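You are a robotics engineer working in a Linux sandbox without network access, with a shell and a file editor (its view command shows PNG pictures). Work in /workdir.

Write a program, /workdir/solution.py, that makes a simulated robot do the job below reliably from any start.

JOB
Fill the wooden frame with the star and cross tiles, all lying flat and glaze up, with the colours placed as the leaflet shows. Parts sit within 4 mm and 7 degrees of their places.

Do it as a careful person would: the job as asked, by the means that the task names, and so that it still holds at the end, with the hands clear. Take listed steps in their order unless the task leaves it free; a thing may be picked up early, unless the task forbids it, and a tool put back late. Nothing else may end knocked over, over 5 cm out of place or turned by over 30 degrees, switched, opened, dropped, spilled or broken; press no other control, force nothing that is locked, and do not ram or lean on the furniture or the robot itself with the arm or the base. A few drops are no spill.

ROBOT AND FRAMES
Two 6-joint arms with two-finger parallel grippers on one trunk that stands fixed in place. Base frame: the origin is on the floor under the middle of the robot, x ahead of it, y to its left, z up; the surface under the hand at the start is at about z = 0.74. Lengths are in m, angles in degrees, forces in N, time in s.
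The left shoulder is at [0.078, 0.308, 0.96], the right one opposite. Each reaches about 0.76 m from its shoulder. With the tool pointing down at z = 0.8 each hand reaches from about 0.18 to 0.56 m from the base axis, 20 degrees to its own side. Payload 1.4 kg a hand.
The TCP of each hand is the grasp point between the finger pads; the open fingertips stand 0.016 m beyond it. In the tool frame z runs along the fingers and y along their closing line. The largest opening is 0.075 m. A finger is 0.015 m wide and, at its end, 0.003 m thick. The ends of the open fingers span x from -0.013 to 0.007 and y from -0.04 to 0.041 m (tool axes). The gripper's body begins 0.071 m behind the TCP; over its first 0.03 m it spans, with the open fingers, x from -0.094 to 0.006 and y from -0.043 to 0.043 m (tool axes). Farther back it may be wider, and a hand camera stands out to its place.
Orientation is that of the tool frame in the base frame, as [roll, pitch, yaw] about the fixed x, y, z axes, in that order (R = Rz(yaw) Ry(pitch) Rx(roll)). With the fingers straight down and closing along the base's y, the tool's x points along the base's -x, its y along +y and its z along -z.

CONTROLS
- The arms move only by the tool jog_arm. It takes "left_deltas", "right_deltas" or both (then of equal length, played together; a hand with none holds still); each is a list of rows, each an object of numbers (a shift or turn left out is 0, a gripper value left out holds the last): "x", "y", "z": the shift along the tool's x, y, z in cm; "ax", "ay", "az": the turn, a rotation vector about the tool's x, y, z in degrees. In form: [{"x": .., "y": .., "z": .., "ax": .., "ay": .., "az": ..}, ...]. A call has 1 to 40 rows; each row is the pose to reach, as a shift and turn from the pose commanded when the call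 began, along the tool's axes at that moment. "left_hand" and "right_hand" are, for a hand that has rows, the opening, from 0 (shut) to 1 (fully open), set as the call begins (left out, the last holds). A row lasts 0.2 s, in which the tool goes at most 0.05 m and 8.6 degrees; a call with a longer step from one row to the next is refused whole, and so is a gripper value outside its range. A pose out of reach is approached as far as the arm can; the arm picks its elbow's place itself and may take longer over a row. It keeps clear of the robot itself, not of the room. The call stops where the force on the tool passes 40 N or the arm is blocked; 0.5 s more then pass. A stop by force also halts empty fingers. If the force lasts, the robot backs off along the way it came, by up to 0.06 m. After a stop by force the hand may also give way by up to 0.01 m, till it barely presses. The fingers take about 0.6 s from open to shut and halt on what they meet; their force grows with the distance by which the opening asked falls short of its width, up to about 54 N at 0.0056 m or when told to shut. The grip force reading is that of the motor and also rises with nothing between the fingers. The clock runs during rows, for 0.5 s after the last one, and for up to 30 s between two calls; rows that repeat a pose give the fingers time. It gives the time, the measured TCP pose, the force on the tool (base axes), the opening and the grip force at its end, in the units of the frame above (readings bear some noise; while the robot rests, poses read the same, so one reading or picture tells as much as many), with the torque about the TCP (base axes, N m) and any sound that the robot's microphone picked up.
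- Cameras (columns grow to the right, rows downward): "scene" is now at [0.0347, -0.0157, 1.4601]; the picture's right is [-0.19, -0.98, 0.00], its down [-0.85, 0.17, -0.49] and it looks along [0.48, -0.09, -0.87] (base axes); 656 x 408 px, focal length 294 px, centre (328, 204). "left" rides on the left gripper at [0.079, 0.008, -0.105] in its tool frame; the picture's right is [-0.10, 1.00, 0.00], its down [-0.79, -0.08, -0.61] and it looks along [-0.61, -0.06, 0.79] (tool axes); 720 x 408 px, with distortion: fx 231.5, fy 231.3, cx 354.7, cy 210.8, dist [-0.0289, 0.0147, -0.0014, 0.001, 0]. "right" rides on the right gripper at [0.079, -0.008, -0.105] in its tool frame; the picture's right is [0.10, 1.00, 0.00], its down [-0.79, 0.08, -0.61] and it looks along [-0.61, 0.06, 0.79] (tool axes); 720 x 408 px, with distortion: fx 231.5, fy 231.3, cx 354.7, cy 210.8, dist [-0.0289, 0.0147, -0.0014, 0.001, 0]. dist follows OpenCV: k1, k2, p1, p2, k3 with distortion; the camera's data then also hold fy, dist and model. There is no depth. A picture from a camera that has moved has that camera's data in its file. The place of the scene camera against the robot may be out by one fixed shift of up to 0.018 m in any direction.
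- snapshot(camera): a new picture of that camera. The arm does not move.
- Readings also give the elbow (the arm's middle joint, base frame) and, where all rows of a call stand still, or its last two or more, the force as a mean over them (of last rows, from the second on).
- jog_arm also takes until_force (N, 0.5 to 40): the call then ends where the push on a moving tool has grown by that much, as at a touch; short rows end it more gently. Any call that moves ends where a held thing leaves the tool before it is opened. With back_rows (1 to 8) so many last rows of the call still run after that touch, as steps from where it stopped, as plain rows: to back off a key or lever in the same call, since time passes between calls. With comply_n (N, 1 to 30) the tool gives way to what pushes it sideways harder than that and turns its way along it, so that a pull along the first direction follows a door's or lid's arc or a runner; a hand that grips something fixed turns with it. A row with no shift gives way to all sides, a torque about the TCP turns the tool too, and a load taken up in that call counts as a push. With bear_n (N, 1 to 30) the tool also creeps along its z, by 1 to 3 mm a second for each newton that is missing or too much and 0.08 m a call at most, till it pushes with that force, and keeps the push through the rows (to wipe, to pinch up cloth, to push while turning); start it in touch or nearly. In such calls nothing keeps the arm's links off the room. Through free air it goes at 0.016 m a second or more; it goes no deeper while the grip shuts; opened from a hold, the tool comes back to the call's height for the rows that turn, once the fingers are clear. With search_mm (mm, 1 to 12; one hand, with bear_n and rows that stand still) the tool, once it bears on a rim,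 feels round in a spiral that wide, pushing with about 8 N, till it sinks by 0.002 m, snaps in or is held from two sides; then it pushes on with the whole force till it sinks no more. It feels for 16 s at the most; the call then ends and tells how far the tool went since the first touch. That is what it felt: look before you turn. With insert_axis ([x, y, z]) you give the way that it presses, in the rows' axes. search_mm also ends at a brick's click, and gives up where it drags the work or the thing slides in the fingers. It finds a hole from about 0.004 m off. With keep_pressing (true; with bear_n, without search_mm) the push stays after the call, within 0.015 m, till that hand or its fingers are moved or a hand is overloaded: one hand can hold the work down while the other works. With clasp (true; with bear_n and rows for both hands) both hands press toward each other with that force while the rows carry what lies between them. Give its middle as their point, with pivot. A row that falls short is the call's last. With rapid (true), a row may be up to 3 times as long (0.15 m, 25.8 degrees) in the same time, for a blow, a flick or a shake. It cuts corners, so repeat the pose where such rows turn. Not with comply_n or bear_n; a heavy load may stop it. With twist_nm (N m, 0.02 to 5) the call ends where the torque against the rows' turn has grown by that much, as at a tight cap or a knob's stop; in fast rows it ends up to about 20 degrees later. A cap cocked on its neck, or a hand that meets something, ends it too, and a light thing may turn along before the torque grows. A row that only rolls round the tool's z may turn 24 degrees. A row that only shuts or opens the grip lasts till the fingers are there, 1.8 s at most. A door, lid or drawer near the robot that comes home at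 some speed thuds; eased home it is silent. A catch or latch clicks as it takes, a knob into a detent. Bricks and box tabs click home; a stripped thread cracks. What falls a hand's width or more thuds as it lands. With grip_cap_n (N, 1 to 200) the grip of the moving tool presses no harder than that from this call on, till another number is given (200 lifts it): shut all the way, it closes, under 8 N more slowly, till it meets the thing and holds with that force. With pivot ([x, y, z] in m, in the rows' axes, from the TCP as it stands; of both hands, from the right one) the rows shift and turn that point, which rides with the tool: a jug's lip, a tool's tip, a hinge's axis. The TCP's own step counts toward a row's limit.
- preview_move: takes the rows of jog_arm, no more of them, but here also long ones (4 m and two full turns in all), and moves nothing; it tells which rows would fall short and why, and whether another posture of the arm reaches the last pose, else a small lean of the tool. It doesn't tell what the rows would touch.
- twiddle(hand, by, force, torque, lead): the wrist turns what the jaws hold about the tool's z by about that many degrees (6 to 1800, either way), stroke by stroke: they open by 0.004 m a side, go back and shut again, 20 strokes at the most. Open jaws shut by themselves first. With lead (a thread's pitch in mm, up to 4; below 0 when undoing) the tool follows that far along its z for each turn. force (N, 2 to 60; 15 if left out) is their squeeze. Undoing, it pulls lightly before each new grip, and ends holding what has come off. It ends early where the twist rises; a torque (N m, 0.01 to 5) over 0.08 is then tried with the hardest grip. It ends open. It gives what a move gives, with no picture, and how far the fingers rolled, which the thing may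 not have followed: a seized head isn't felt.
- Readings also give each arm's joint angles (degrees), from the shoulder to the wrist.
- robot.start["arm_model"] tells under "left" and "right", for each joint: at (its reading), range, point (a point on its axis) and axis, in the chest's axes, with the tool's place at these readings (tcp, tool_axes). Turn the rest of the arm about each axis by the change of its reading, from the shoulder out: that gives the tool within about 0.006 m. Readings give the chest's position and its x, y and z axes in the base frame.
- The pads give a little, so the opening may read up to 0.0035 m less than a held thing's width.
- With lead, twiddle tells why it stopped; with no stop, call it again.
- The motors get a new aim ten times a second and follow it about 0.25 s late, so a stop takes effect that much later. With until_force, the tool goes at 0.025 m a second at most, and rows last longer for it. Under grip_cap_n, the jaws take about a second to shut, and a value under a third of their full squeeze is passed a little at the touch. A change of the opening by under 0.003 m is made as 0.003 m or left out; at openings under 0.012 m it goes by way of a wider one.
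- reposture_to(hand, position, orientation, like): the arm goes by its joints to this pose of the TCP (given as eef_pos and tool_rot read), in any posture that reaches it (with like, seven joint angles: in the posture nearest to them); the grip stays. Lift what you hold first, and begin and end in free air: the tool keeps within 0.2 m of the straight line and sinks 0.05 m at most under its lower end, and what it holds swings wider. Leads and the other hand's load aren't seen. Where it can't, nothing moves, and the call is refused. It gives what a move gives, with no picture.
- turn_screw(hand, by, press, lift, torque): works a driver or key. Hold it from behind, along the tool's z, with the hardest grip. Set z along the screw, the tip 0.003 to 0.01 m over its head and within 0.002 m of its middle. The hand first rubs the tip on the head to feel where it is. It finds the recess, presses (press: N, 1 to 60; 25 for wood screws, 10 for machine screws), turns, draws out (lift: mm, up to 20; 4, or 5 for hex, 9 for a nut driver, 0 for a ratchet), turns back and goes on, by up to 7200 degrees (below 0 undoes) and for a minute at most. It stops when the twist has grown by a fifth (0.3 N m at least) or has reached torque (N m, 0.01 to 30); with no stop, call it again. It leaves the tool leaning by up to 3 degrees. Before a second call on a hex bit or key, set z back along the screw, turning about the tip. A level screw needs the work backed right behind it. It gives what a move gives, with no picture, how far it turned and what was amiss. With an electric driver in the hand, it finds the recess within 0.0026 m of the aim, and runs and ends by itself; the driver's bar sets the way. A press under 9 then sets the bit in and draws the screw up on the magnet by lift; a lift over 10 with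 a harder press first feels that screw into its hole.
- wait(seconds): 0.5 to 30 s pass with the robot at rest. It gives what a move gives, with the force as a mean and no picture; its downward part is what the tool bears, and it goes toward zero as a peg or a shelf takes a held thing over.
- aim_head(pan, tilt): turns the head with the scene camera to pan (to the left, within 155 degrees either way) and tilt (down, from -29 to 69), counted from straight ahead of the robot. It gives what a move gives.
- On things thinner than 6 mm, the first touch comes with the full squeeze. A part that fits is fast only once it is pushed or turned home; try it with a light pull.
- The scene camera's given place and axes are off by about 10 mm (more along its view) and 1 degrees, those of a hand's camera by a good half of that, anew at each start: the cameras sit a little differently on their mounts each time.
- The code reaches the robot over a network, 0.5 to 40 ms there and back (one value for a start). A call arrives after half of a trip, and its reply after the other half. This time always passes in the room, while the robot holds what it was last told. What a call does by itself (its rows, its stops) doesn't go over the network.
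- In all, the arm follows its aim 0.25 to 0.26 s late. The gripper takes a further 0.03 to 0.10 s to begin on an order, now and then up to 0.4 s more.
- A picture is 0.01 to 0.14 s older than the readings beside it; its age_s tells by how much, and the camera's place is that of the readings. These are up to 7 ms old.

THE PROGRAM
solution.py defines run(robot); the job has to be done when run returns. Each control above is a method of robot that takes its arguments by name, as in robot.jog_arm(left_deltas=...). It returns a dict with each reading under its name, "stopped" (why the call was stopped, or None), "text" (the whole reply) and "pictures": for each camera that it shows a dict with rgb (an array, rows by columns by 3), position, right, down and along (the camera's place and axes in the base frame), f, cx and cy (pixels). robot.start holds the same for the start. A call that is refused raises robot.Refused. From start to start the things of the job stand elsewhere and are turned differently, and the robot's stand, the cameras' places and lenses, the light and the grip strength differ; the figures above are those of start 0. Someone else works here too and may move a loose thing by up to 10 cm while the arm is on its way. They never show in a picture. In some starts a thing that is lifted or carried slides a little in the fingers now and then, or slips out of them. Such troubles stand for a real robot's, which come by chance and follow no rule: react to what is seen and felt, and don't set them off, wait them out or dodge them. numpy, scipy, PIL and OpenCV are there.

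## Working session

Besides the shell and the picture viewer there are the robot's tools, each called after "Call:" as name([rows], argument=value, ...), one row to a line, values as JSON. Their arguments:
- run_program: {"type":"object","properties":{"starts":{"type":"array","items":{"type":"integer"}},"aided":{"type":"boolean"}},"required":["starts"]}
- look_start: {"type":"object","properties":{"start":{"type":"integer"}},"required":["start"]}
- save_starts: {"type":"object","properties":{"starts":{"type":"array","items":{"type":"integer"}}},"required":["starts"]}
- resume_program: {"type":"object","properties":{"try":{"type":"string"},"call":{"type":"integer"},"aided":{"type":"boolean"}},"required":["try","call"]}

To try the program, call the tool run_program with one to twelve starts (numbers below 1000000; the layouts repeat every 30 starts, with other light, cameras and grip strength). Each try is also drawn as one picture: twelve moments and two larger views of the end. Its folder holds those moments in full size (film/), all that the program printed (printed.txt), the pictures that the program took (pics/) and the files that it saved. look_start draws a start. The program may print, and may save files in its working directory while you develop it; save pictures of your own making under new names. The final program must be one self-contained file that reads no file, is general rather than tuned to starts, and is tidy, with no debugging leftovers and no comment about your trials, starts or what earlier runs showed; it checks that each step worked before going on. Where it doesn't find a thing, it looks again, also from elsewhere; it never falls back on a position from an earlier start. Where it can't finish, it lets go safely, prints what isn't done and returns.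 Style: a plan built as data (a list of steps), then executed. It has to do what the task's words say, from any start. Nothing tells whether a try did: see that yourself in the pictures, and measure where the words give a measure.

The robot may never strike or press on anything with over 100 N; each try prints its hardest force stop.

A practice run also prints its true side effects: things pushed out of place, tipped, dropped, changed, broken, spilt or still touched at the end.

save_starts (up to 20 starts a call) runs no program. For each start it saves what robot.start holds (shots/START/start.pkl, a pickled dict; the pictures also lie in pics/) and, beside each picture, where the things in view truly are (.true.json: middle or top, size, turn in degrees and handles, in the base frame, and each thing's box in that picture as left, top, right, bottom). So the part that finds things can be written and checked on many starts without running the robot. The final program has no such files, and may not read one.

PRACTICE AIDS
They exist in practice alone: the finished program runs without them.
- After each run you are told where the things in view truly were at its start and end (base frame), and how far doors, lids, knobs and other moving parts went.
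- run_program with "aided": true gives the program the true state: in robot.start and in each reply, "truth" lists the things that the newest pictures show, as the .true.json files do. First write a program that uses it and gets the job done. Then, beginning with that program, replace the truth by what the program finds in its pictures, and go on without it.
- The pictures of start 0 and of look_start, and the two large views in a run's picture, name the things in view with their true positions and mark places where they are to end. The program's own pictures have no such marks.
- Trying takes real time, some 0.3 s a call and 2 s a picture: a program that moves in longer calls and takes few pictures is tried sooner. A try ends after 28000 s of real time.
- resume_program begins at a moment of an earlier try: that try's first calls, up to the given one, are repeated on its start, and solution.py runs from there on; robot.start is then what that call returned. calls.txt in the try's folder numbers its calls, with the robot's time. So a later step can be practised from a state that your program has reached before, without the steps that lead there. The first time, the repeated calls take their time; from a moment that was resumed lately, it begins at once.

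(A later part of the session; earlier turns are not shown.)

```bash
cd /workdir; sed -n 331,700p src/e_job.py
```

```text
        self.travel(arm, lifted(tile.pose @ grasp.pose, 55 * MM), FULL_OPENING)
        view, raised_up = arm.look(), self.on_frame(tile.pose)
        if raised_up:
            self.see_frame(arm, view)
        height = tile.pose[2, 3] if raised_up else np.clip(tile.pose[2, 3], TABLE + THICK, TRAY + THICK)
        self.spot(arm, view, tile.pose[:2, 3], 0.14, (height,), 8 * (raised_up or lean(tile.pose) > 5 * DEG))
        for now in self.tiles:
            swing = wrap(heading(now.pose) - heading(tile.pose), SYMMETRY[tile.kind])
            if (now.kind, now.colour) == (tile.kind, tile.colour) and apart(now.pose, tile.pose) < 25 * MM and abs(swing) < 15 * DEG:
                now.pose = now.pose @ turn("z", SYMMETRY[tile.kind] * round(wrap(heading(tile.pose) - heading(now.pose)) / SYMMETRY[tile.kind]))
                for option in self.pickups(now):
                    if option.pose is grasp.pose and option.cost < grasp.cost + 2:
                        return now, option
        self.hints.append(tuple(tile.pose[:2, 3]))
        raise Trouble("things have changed about the tile")

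    def pick(self, tile, grasp):
        arm = grasp.arm
        tile, grasp = self.approach(tile, grasp)
        arm.go(lifted(tile.pose @ grasp.pose, GRIP_DEPTH + 8 * MM), pace=SLOW, opening=grasp.opening)
        stages = [(GRIP_DEPTH + 5 * MM, max((grasp.opening - grasp.width) / 6, 1.2 * MM), 6 * MM), (0, 1.8 * MM, 1.3 * MM)]
        self.steer(arm, lambda view: self.see_tile(arm, view, tile) @ grasp.pose, stages)
        arm.grip(0)
        self.tiles.remove(tile)
        self.held, self.width, self.origin = Tile(tile.kind, tile.colour, None), grasp.width, tile.pose
        self.hold = self.held.pose = inv(arm.tool) @ tile.pose
        self.see_held(arm, loose(1.5, 1.5, 0.25, 0.7, 4))
        self.hold = self.held.pose
        arm.go(lifted(arm.tool, 28 * MM), pace=2 * SLOW, rest=0)

    def holding(self, arm):
        return self.held is not None and abs(arm.opening - self.width) < 9 * MM

    def see_held(self, arm, freedom=loose(0.4, 0.4, 0.1, 0.8, 1)):
        """Finds the tile in the fingers, also where it has slid; gives the picture with the tile masked."""
        view, tile = arm.look(), self.held
        if not self.holding(arm):
            raise Trouble("the tile is not in the hand")
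        there = inv(arm.camera) @ self.hold
        edges = tile_shape(tile.kind, tile.colour).edges(there)
        sliding = carried(inv(self.hold), np.diag([2.5 * MM, 0.5 * MM, 1.5 * MM, 1 * DEG, 6 * DEG, 2 * DEG]))
        found, slid = best_fit(view, edges, there, freedom, 2, 0.6), best_fit(view, edges, there, sliding, 8, 0.6)
        if slid.score > found.score + 0.12:
            found, self.hold = slid, arm.camera @ slid.pose
        if found.score < 0.25:
            raise Trouble("the tile does not sit well in the hand")
        tile.pose = arm.camera @ found.pose
        if (colour := glaze(view, tile.kind, found.pose)) not in (tile.colour, "unclear", None) and found.score > POOR:
            tile.colour = colour
            raise Trouble("the tile has another colour")
        view.cover(apply(found.pose, np.vstack([OUTLINE[tile.kind], OUTLINE[tile.kind] - [0, 0, THICK]])), 2)
        return view

    def let_go(self, arm):
        arm.grip(min(arm.opening + 7 * MM, FULL_OPENING))
        self.held = None
        self.withdraw(arm)

    def withdraw(self, arm):
        arm.go(lifted(arm.tool, 16 * MM), pace=SLOW, rest=0)
        arm.go(lifted(arm.tool, 35 * MM), opening=FULL_OPENING)

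    def set_down(self, arm, rest):
        self.travel(arm, lifted(rest, 25 * MM) @ inv(self.held.pose))
        with suppress(Trouble):
            self.see_held(arm)
        arm.go(lifted(rest, -2 * MM) @ inv(self.held.pose), pace=SLOW, learn=False)
        if self.holding(arm):
            self.tiles.append(Tile(self.held.kind, self.held.colour, rest))
        self.hints.append(tuple(rest[:2, 3]))
        self.let_go(arm)

    def place_held(self, arm, place):
        """Looks how high the held tile is above a place in the frame, and how far beside it."""
        self.see_frame(arm, self.see_held(arm))
        off = inv(self.frame @ place) @ arm.tool @ self.held.pose
        return off[2, 3], sideways(off, self.held.kind)

    def carry(self, arm, place, height):
        """The tool pose that has the held tile at a height above a place in the frame."""
        return self.frame @ lifted(place, height) @ inv(self.held.pose)

    def ease(self, arm, place, height, slack=MM, learn=True):
        foot = apply(self.held.pose, np.array([0, 0, 3 * MM - THICK]))
        arm.nudge(self.carry(arm, place, height), foot, slack, learn=learn)

    def lowest(self, arm, slot):
        """The height of the held tile in its slot at which the fingers are just clear of its neighbours."""
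        return max(0, -headroom(self.shape, slot @ inv(self.held.pose), arm.opening + 4 * MM, 3 * MM)) + 1.3 * MM

    def correct_range(self, arm, rise):
        """Shifts the held tile along the line of sight, where pictures are least sure, so that it gets higher by rise."""
        pose = arm.tool @ self.held.pose
        sight = (pose - arm.tool @ arm.camera)[:3, 3]
        self.hold = self.held.pose = inv(arm.tool) @ shift(*sight * np.clip(rise, -4 * MM, 4 * MM) / sight[2]) @ pose

    def enter(self, arm, slot):
        """Lines the held tile up over the gap that its neighbours leave, and lowers it into that."""
        for _ in range(3):
            if arm.strain(self.carry(arm, slot, 0)) == np.inf:
                raise Trouble("the slot is out of reach")
            self.travel(arm, self.carry(arm, slot, THICK + 25 * MM))
            if self.place_held(arm, slot)[1] < 30 * MM:
                break
        place, stalls, poked = shift(*leeway(self.shape, self.held.kind, slot)) @ slot, 0, None
        arm.go(self.carry(arm, place, THICK + 7 * MM), pace=SLOW)
        for attempt in range(24):
            height, miss = self.place_held(arm, place)
            lowest = self.lowest(arm, slot)
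            if height < max(THICK - 5 * MM, min(lowest + 1.5 * MM, THICK - 2.5 * MM)):
                return
            if stalled := poked is not None and poked - height < 0.8 * MM:
                self.correct_range(arm, THICK - height)
                stalls += 1
            dither = 0.7 * MM * min(max(stalls - 1, 0), 3) * turn("z", 2.4 * stalls)[:3, 0]
            place = shift(*leeway(self.shape, self.held.kind, slot) + dither) @ slot
            if not stalled and (poked or height < THICK + 9 * MM and miss < (1.5 + 0.05 * attempt) * MM):
                self.ease(arm, place, min(max(lowest, 7 * MM), height - 9 * MM), learn=False)
                poked = height
            else:
                self.ease(arm, place, THICK + 3.5 * MM, 1.5 * MM)
                poked = None
        raise Trouble("the tile does not go into its slot")

    def seat(self, arm, slot):
        """Takes the held tile down in its slot and up against the neighbours that lie there, and lets it go."""
        place, push = snug(slot, [slot_pose(*entry[2:]) for entry in self.unlaid()]), np.zeros(3)
        if self.held.kind == "half" and self.lowest(arm, slot) > 5 * MM:
            place = slot @ shift(1.1 * MM)      # its foot stays above the wall, and must not land on that
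        for attempt in range(6):
            now = inv(self.frame) @ arm.tool @ self.held.pose
            lowest, short = self.lowest(arm, slot), (place - now)[:3, 3] * [1, 1, 0]
            intrusion = (slot - now)[:3, 3] @ (place - slot)[:3, 3] / MM
            low = now[2, 3] < max(lowest + 1.5 * MM, 6 * MM)
            if low and sideways(inv(place) @ now, self.held.kind) < (1.5 + 0.25 * attempt) * MM and intrusion <= 0.2 * attempt * MM:
                break
            self.ease(arm, shift(*push) @ place, max(lowest, 3 * MM), 0.7 * MM, learn=False)
            height, miss = self.place_held(arm, slot)
            stuck = apart(inv(self.frame) @ arm.tool @ self.held.pose, now) < 0.5 * MM
            push = (push + short) * stuck
        else:
            if height > lowest + 5 * MM or miss > 3.5 * MM:
                raise Trouble("the tile does not go down in its slot")
        tile = replace(self.held, pose=inv(self.frame) @ arm.tool @ self.held.pose, slot=slot)
        tile.slide()
        self.let_go(arm)
        return tile

    def measure(self, arm, view, tile):
        """Finds a laid tile in the picture; gives its pose in the frame's axes, or None where it is not seen."""
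        there = inv(view.pose) @ self.frame @ tile.pose
        edges = self.shape.edges(inv(view.pose) @ self.frame)
        edges = edges[edges[:, 10] == FIXED_PARTS + self.laid.index(tile)]
        flat = best_fit(view, edges, inv(view.pose) @ self.frame, carried(tile.pose, loose(1.8, 1.8, 0.2, 0.3, 2)), 10, 0.72)
        if flat.score > GOOD:
            tile.pose = inv(self.frame) @ view.pose @ flat.pose @ tile.pose
            tile.slide()
            self.update_shape()
        if flat.score > 0.72 and glaze(view, tile.kind, there):
            return tile.pose
        askew = best_fit(view, tile_shape(tile.kind, tile.colour).edges(there), there @ shift(z=5 * MM), loose(3, 3, 4, 9, 5), 20, 0.9)
        if askew.score > max(flat.score + 0.12, 0.5) and glaze(view, tile.kind, askew.pose):
            return inv(self.frame) @ view.pose @ askew.pose
        return tile.pose if flat.score > POOR and glaze(view, tile.kind, there) else None

    def press(self, arm, tile, pose):
        """Sets the fingertips on a tile that hangs at a pose, and works it toward its slot."""
        middle = GRIPS[tile.kind][0][0][:3, 3]
        top, foot = apply(self.frame @ pose, middle - [(0, 0, 0), (0, 0, 2.5 * THICK)])
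        hands = [hand_pose(*top, yaw * DEG, tilt) for yaw in range(-60, 61, 15) for tilt in TILTS[:5]]
        hand = min(hands, key=lambda hand: arm.strain(hand) + lean(hand @ DOWN))
        self.travel(arm, lifted(hand, 30 * MM), 8 * MM)
        way = (apply(self.frame @ tile.slot, middle) - foot) * [1, 1, 0]
        way *= 9 * MM / max(norm(way), MM)
        hand = inv(self.frame) @ hand
        self.steer(arm, lambda view: self.see_frame(arm, view) @ hand, [(8 * MM, 3 * MM, 3 * MM)])
        down = lifted(self.frame @ hand, FRAME_TOP - top[2] - 3 * MM)
        strokes = [shift(*apply(turn("z", angle * DEG), way)) @ down for angle in (0, 60, -60, 0)]
        arm.go(down, *strokes, down, pace=CREEP, learn=False)
        self.withdraw(arm)

    def check(self, arm, tile):
        """Whether a tile lies flat in its slot, after pressing it home if it hangs; only then does it count as laid."""
        self.tiles = [other for other in self.tiles if apart(other.pose, self.frame @ tile.slot) > 15 * MM]
        self.laid = [other for other in self.laid if other is not tile] + [tile]
        self.update_shape()
        pose, flat, sightings = None, False, 0
        try:
            for attempt in range(6):
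                view = arm.look()
                self.see_frame(arm, view)
                pose = self.measure(arm, view, tile)
                if flat := pose is not None and apply(pose, OUTLINE[tile.kind])[:, 2].max() < 6 * MM:
                    return True
                sightings += pose is not None
                if attempt - sightings > 1 or sightings > 3:
                    break
                if sightings == 2 and pose is not None:
                    self.press(arm, tile, pose)
                self.peek(arm, apply(self.frame @ tile.slot, GRIPS[tile.kind][0][0][:3, 3]))
        finally:
            if not flat:
                self.laid.remove(tile)
                self.update_shape()
        if pose is not None:
            self.tiles.append(Tile(tile.kind, tile.colour, self.frame @ pose))
        return False

    def recover(self):
        """Gets the hand empty and clear after a setback."""
        arm = self.busy
        if arm is None:
            return
        arm.relax()
        if not self.holding(arm):
            if self.held:
                self.hints.insert(0, tuple(arm.tool[:2, 3]))
                self.lost = self.on_frame(arm.tool)
            return self.let_go(arm)
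        arm.go(lifted(arm.tool, 25 * MM), pace=SLOW, rest=0)
        rests = self.bare_places() if self.on_frame(self.origin) else [level(self.origin, self.origin[2, 3])]
        self.set_down(arm, min(rests, key=lambda rest: arm.strain(rest @ inv(self.held.pose))))

    # ---- the steps of the plan

    def get_ready(self):
        for arm in self.arms:
            self.park(arm)
        self.survey()
        self.home = self.frame
        for arm, doubt in zip(self.arms, (0, 30 * MM)):
            self.hover(arm, self.frame[0, 3] - 0.03, self.frame[1, 3] + 0.1 * outward(arm))
            if not arm.calibrate():
                raise Trouble("the fingers are not seen well")
            self.see_frame(arm, arm.look(), doubt, loose(20, 20, 0, 0, 1))

    def take_stock(self):
        self.find_tiles(LEAFLET)

    def lay(self, kind, colour, *place):
        slot = slot_pose(*place)
        if (kind, colour, *place) not in self.unlaid():
            return
        if self.setbacks > 2 or apart(self.placed, self.frame) > 50 * MM:
            self.pull_frame()
        if (kind, colour) in self.astray() and self.setbacks > 1 or self.lost:
            arm, self.lost = self.busy or self.nearer_arm((self.frame @ slot)[1, 3]), False
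            self.peek(arm, (self.frame @ slot)[:3, 3])
            if self.check(arm, Tile(kind, colour, slot, slot)):
                return
        for detours in range(3):
            self.find_tiles(self.unlaid() if self.setbacks else [(kind, colour)])
            tiles = [tile for tile in self.tiles if (tile.kind, tile.colour) == (kind, colour)]
            if not tiles:
                raise Trouble("no such tile is found")
            tiles = [tile for tile in tiles if self.on_frame(tile.pose) and any(self.pickups(tile))] or tiles
            cost, tile, grasp, turned = self.direct_route(tiles, slot)
            if cost > DETOUR + 4 + 1.5 * self.setbacks + 3 * detours and (detour := self.detour(tiles, slot))[0] < cost:
                self.pick(*detour[1:3])
                self.set_down(self.busy, detour[3])
            elif cost < np.inf:
                break
        else:
            raise Trouble("the tile cannot be taken to its slot")
        self.pick(tile, grasp)
        self.enter(self.busy, turned)
        if not self.check(self.busy, self.seat(self.busy, turned)):
            self.hints.append(tuple(self.frame[:2, 3]))
            raise Trouble("the tile does not lie flat")

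    def inspect(self):
        """Looks at all the tiles in the frame once more; those that are amiss are pressed home or laid anew."""
        for entry in LEAFLET:
            self.lay(*entry)
        doubtful = self.laid
        for arm in self.arms:
            self.hover(arm, *apply(self.frame, np.array([0, outward(arm) * S, 0]))[:2])
            self.see_frame(arm, view := arm.look())
            doubtful = [tile for tile in doubtful if self.measure(arm, view, tile) is not tile.pose]
        for tile in doubtful:
            self.peek(self.busy, (self.frame @ tile.slot)[:3, 3])
            if not self.check(self.busy, tile):
                raise Trouble("a tile does not lie flat")

    def finish(self):
        if self.busy:
            self.park(self.busy)

    def persist(self, step, arguments):
        """Tries a step again and again; tells whether it worked."""
        for self.setbacks in range(ATTEMPTS):
            try:
                if self.setbacks:
                    self.recover()
                step(self, *arguments)
                return True
            except (Trouble, self.robot.Refused) as trouble:
                print(f"Setback in {step.__name__}{arguments}: {trouble}")
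        return False


# Kind, colour, lattice point and heading of each tile, in the leaflet's order; x points away from the robot, y to the left.
LEAFLET = [("half", "teal", 2, 1, 180), ("half", "teal", 2, -1, 180), ("half", "teal", 0, 3, -90),
           ("star", "yellow", 1, 2, 0), ("star", "white", 1, 0, 0), ("star", "blue", 1, -2, 0),
           ("half", "teal", 0, -3, 90), ("cross", "teal", 0, 1, 0), ("cross", "teal", 0, -1, 0),
           ("star", "blue", -1, 2, 0), ("star", "white", -1, 0, 0), ("star", "yellow", -1, -2, 0),
           ("half", "teal", -2, 1, 0), ("half", "teal", -2, -1, 0)]

PLAN = [(Job.get_ready, ()), (Job.pull_frame, ()), (Job.take_stock, ()),
        *((Job.lay, tile) for tile in LEAFLET),
        (Job.inspect, ()), (Job.finish, ())]


def run(robot):
    job = Job(robot)
    for step, arguments in PLAN:
        if not job.persist(step, arguments):
            job.persist(Job.recover, ())
            job.persist(Job.finish, ())
            print(f"Not done: stopped at {step.__name__}{arguments}; tiles not laid: {job.unlaid()}")
            return
```

```bash
cd /workdir; cat dev/debug.py dev/x6.py dev/x3.py; cat dev/n.sh; cat dev/ov.py; cat dev/t38.py
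```

```text
# ======== development hooks (not part of the final program)
import time as _time, pickle as _pickle, functools as _ft, os as _os, traceback as _tb
np.set_printoptions(precision=1,suppress=True,linewidth=220,floatmode='fixed')
_notes=open('notes.txt','w');_LOG=[];_FITS=[];_N=[0];_last={}
def say(*a): print(*a,file=_notes,flush=True)
def six(m): return np.asarray(m)/np.repeat([MM,DEG],3)
def pl(p): return '(%.0f %.0f %.1f %.1f)'%(p[0,3]*1e3,p[1,3]*1e3,p[2,3]*1e3,heading(p)/DEG)
class _Rec:
    def __init__(s,robot): s.robot=robot;s.start=robot.start;s.Refused=robot.Refused;_LOG.append(('start',{},{k:v for k,v in dict(robot.start).items() if k!='pictures'}))
    def __getattr__(s,name):
        def call(**kw):
            _N[0]+=1
            try: r=getattr(s.robot,name)(**kw)
            except s.Refused as e: say(_N[0],'!!! REFUSED',name,e);_LOG.append(('refused',kw,{}));raise
            d=dict(r)
            if 'pictures' in d: d['pictures']={c:{k:v for k,v in p.items() if k!='rgb'} for c,p in d['pictures'].items()}
            _LOG.append((name,kw,d));_last.update(d)
            if d.get('stopped') or 'out of reach' in d.get('text',''): say(_N[0],'!!!',d.get('stopped'),[l for l in d['text'].split('\n') if 'reach' in l])
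            extra=[l for l in d.get('text','').split('\n') if any(w in l for w in('sound','heard','thud','click','slip','left the','microphone'))]
            if extra: say(_N[0],'!!! text',extra)
            return r
        return call
def _hook(cls,name,after=None,before=None):
    f=getattr(cls,name,None)
    if f is None: return
    @_ft.wraps(f)
    def g(s,*a,**k):
        c=before(s,*a,**k) if before else None
        try: r=f(s,*a,**k)
        except Trouble as e:
            if not getattr(e,'said',0):
                say(_N[0],'TROUBLE in',name,e,'sc %.2f'%_last['bf'].score if 'bf' in _last else '');e.said=1
                if 'bf' in _last: _keep('bad',_last['bf'])
            raise
        if after: after(s,r,c,*a,**k)
        return r
    setattr(cls,name,g)
_fit=fit
def fit(view,edges,*a,**k): r=_fit(view,edges,*a,**k);r.edges=edges;r.view=view;_last['all']=_last.get('all',[])[-60:]+[r];return r
_bf=best_fit
def best_fit(*a,**k): _last['bf']=_bf(*a,**k);_last['bfs']=_last.get('bfs',[])[-5:]+[_last['bf']];return _last['bf']
def _keep(kind,f,**more):
    arm=_last.get('arm');_FITS.append(dict(n=_last.get('shot'),kind=kind,pose=f.pose,score=f.score,edges=f.edges.astype(np.float16),**more,**(dict(side=arm.side,op=arm.opening,cam=arm.camera,tool=arm.tool) if arm else {})))
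def _find(pose): return min(_last['all'],key=lambda f:abs(f.pose-pose).max())
def _pic(s,r,c): _last['arm']=s;_last['shot']=_N[0]
_hook(Arm,'picture',_pic)
def _fol(s,r,c,path,*a,**k):
    if a[0]<FAST and k.get('rest',2):
        e=apply(forward(s.side,s.joints),FINGERTIP)-apply(forward(s.side,path[-1]),FINGERTIP);cs,sn=np.cos(s.joints[0]),np.sin(s.joints[0])
        say(_N[0],'   move',s.side[0],'%.0f'%(a[0]*1e3),'want',(path[-1]-c)/DEG,'err',(s.joints-path[-1])/DEG,'rtz',np.array([cs*e[0]+sn*e[1],cs*e[1]-sn*e[0],e[2]])*1e3,'bias',s.bias/DEG)
VERBOSE=False
_hook(Arm,'follow',_fol,lambda s,*a,**k:s.joints.copy())
_hook(Arm,'calibrate',lambda s,r,c:say(_N[0],'CALIBRATE',s.side,r,six(untwist(inv(s.given)@s.camera)),'sc %.2f'%_last['bf'].score))
def _acc(s,r,c,view,found): _last['fit']=found
_hook(Arm,'accept',_acc)
def _truth(slot,tile):
    T=_last.get('truth') or [];fr=[t for t in T if t['name']=='tile frame']
    name={'half':'half cross tile','cross':'cross tile'}.get(tile.kind,tile.colour+' star tile');ys=[t for t in T if t['name']==name]
    if not fr or not ys: return None
    f=planar(*fr[0]['centre'][:2],wrap((fr[0]['yaw']+90)*DEG,np.pi),FRAME_TOP)@slot@shift(15.9*MM*(tile.kind=='half'))
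    y=min(ys,key=lambda t:norm(t['centre']-f[:3,3]));return np.r_[apply(inv(f),np.array(y['centre'])+[0,0,.0085])*1e3,y['tilt']]
def _true(slot,tile,t):
    r=_truth(slot,tile);return '' if r is None else ' %s%s'%(t,r)
def _sc(): return 'sc %.2f seen %.2f'%(_last['fit'].score,_last['fit'].seen)
def _frame(s,r,c,arm,*a,**k):
    t='';_keep('frame',_last['fit'],laid=[(t.kind,t.colour,t.pose) for t in s.laid])
    if _last.get('slot') is not None and s.held:
        off=inv(s.frame@_last['slot'])@arm.tool@s.held.pose;t='OFF %s miss %.1f'%(six(untwist(off)),sideways(off,s.held.kind)*1e3)+_true(_last['slot'],s.held,'T')
    say(_N[0],' frame',pl(s.frame),'b(%.0f %.0f)'%tuple(arm.base[:2,3]*1e3),_sc(),'dq',arm.error/DEG,t)
_hook(Job,'see_frame',_frame)
def _tile(s,r,c,arm,view,tile,*a,**k):
    t='';_keep('tile',_last['fit'],tile=(tile.kind,tile.colour))
    if _last.get('grasp') is not None: t='OFF %s'%six(untwist(inv(tile.pose)@arm.tool@inv(_last['grasp'].pose)))
    say(_N[0],' tile',pl(tile.pose),_sc(),'dq',arm.error/DEG,t)
_hook(Job,'see_tile',_tile)
def _held(s,r,c,arm,*a,**k):
    f=_find(inv(arm.camera)@s.held.pose);_keep('held',f,tile=(s.held.kind,s.held.colour))
    say(_N[0],' held',six(untwist(_last['grasp'].pose@s.held.pose)),'sc %.2f seen %.2f op %.1f'%(f.score,f.seen,arm.opening*1e3),'SLID' if f is _last['bf'] else '')
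_hook(Job,'see_held',_held)
def _pick(s,tile,grasp,*a,**k):
    _last['grasp']=grasp;_last['slot']=None
    say(_N[0],'PICK',grasp.arm.side,tile.kind,tile.colour,pl(tile.pose),'tilt %.0f w %.0f op %.0f cost %.1f'%(grasp.tilt/DEG,grasp.width*1e3,grasp.opening*1e3,grasp.cost),'q',(grasp.arm.angles(tile.pose@grasp.pose)/DEG).round().astype(int))
_hook(Job,'pick',None,_pick)
def _ins(s,arm,slot,*a,**k): _last['slot']=slot;say(_N[0],'INSERT',pl(slot),'aside',leeway(s.shape,s.held.kind,slot)[:2]*1e3,'q',(arm.angles(s.frame@slot@inv(s.held.pose))/DEG).round().astype(int))
_hook(Job,'enter',None,_ins)
_hook(Job,'seat',None,lambda s,arm,slot:say(_N[0],'SEAT lowest %.1f'%(s.lowest(arm,slot)*1e3),'snug',(inv(slot)@snug(slot,[slot_pose(*e[2:]) for e in s.unlaid()]))[:2,3]*1e3))
def _bfs(s,*a,**k): _last['bfs']=[]
def _mea(s,r,c,arm,view,tile,*a,**k):
    fs=_last['bfs']
    for f,kind in zip(fs,('laid','bad')): _keep(kind,f,tile=(tile.kind,tile.colour),slot=tile.pose)
    say(_N[0],' measure' if r is tile.pose and len(s.laid)==14 else 'MEASURE',tile.kind,pl(tile.slot),'none' if r is None else six(untwist(inv(tile.slot)@r)),_true(tile.slot,tile,'T'),'sc',' '.join('%.2f'%f.score for f in fs))
_hook(Job,'measure',_mea,_bfs)
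_hook(Job,'spot',lambda s,r,c,*a,**k:say(_N[0],' spot',len(s.tiles),' '.join(t.kind[0]+t.colour[0]+pl(t.pose) for t in s.tiles)))
_hook(Job,'press',None,lambda s,*a:say(_N[0],'PRESS'))
_hook(Job,'set_down',None,lambda s,arm,rest,*a,**k:say(_N[0],'SET DOWN',pl(rest)))
_hook(Job,'survey',lambda s,r,c,*a,**k:say(_N[0],'SURVEY',pl(s.frame)))
_hook(Job,'direct_route',lambda s,r,c,*a,**k:say(_N[0],'ROUTE %.1f'%r[0]))
_hook(Job,'detour',lambda s,r,c,*a,**k:say(_N[0],'DETOUR %.1f'%r[0]))
for _n in ('travel','approach','pull_frame','drag','find_tiles','recover','lay','steer','check','peek','get_ready','inspect'): _hook(Job,_n)
_wp=work_place
def work_place(*a): r=_wp(*a);say(_N[0],'WORK PLACE',pl(r));return r
_run=run
def run(robot):
    t=_time.time()
    try: _run(_Rec(robot))
    except Exception: say(_tb.format_exc());raise
    finally:
        say('END real time %.0f'%(_time.time()-t),'clock',_last.get('clock'),'calls',_N[0]);_pickle.dump((_LOG,_FITS),open('log.pkl','wb'))

# ---- fault injection: tiles are let go beside their slots
ATTEMPTS=6
_inj=np.random.default_rng();_hit=set()
_enter,_seat,_check=Job.enter,Job.seat,Job.check
def enter(s,arm,slot):
    key=tuple(slot[:2,3].round(3));s.injected=key not in _hit and _inj.uniform()<(.25 if len(s.laid)<3 else .6)
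    _hit.add(key)
    if not s.injected: return _enter(s,arm,slot)
    _last['slot']=slot
    for k in range(200):
        a=_inj.uniform(0,6.3);r=_inj.uniform(3.5,5.5)*MM;place=slot@planar(r*np.cos(a),r*np.sin(a),_inj.normal()*3*DEG)
        if (s.shape.heights(apply(place,inset(OUTLINE[s.held.kind][:,:2],2*MM)@np.eye(2,3)))[:,0]>-9*MM).any(): break
    say(_N[0],'INJECT',s.held.kind,pl(slot),six(untwist(inv(slot)@place)))
    s.travel(arm,s.carry(arm,place,THICK+25*MM));s.place_held(arm,place)
    arm.go(s.carry(arm,place,THICK+5*MM),pace=SLOW);s.place_held(arm,place);s.ease(arm,place,THICK+1*MM);s.place_held(arm,place)
def seat(s,arm,slot):
    if not s.injected: return _seat(s,arm,slot)
    tile=replace(s.held,pose=slot,slot=slot);s.let_go(arm);return tile
def check(s,arm,tile):
    if tile not in s.laid and (tile.kind!='star' or getattr(s,'injected',0)):
        s.laid.append(tile);s.update_shape()
        try:
            for k in range(2):
                view=arm.look();s.see_frame(arm,view);s.measure(arm,view,tile);s.peek(arm,apply(s.frame@tile.slot,GRIPS[tile.kind][0][0][:3,3]))
        finally: s.laid.remove(tile)
    s.injected=False
    r=_check(s,arm,tile);say(_N[0],'CHECK',r,_true(tile.slot,tile,'T'));return r
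Job.enter,Job.seat,Job.check=enter,seat,check
ATTEMPTS=4
#!/bin/bash
# n.sh run [from to]: compact notes
f=$(ls -d /workdir/runs/$1*|head -1)/notes.txt
if [ -z "$2" ]; then grep -v '^[0-9]*  ' $f; else awk -v a=$2 -v b=$3 '$1>=a&&$1<=b' $f | sed 's/ dq \[[^]]*\]//; s/  */ /g; s/\[ /[/g' | cut -c1-${4:-170}; fi
# ov.py run cols scale box|auto|all|tile n...
exec(open('/workdir/dev/lib.py').read())
L,F,P=runlog(sys.argv[1]);ims=[];mode=sys.argv[4]
COL={'frame':(0,0,255),'tile':(255,0,255),'held':(255,0,255),'laid':(0,255,255),'bad':(255,255,0)}
for n in map(int,sys.argv[5:]):
    n=min(k for k in P if k>=n);v=load(P[n]);v.image=255*(v.image/255)**.8
    items=[(f['edges'].astype(float),f['pose'],COL[f['kind']]) for f in F if f['n']==n and f['kind'] not in os.environ.get('HIDE','')]
    if mode=='tile' and items:
        f=[f for f in F if f['n']==n];f=([x for x in f if x['kind']!='frame'] or f)[0];c=v.project(apply(f['pose'],f['edges'][:,:3].astype(float))).mean(0);box=np.maximum(np.r_[c-[95,80],c+[95,70]],0)
    else: box=None if mode=='all' or (not items and mode in('auto','tile')) else 'auto' if mode=='auto' else tuple(map(int,mode.split(',')))
    ims.append(label(overlay(v,items,float(sys.argv[3]),box,'scene' not in P[n]),str(n)))
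sheet(ims,'/workdir/dev/a.png',int(sys.argv[2]))
exec(open('/workdir/dev/t33.py').read().split("if __name__")[0])
from itertools import groupby
MID={'half':np.array([15.9*MM,0,-8.5*MM])}
groups=[list(g) for k,g in groupby(D,lambda o:(o['run'],o['k'],tuple(o['true'].round(0))))]
groups=[g[-3:] if len(g)<5 else g[1:4] for g in groups if len(g)>=3]
t0=time.time();mode=sys.argv[1]
for g in groups:
    o=g[0];views=[];bad=o['true'][3]>3 or o['true'][2]>3
    if o['kind']=='star' or norm(o['true'][:2])>25 or bad!=(mode=='bad'): continue
    for x in g: v=view_of(x);v.pose=inv(x['frame']);views.append(v)
    others=Shape(frame_prisms([Tile(k,c,p) for i,(k,c,p) in enumerate(o['laid']) if i!=o['k'] or mode=='none']))
    if mode=='none':
        print(o['run'][4:],o['n'],len(o['laid']),[(k,'%.2f'%r[0],r[1] is not None and (r[1][:3,3]*1e3).round().tolist()) for k in ('half','cross') for r in [triangulate(views,others,Tile(k,'teal',o['slot']))]]);continue
    sc,pose=triangulate(views,others,Tile(o['kind'],o['colour'],o['slot']))
    mid=MID.get(o['kind'],np.array([0,0,-8.5*MM]))
    e=np.r_[(apply(inv(o['slot'])@pose,mid)-mid)*1e3-o['true'][:3]-[0,0,.5],lean(pose)/DEG-o['true'][3]] if sc else np.ones(4)*99
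    print(o['run'][4:],o['n'],o['kind'],'t%.0f'%o['true'][3],'err',e.round(0),'sc %.2f'%sc,'' if norm(e[:3])<4 and abs(e[3])<7 else 'WRONG')
print(time.time()-t0)
```

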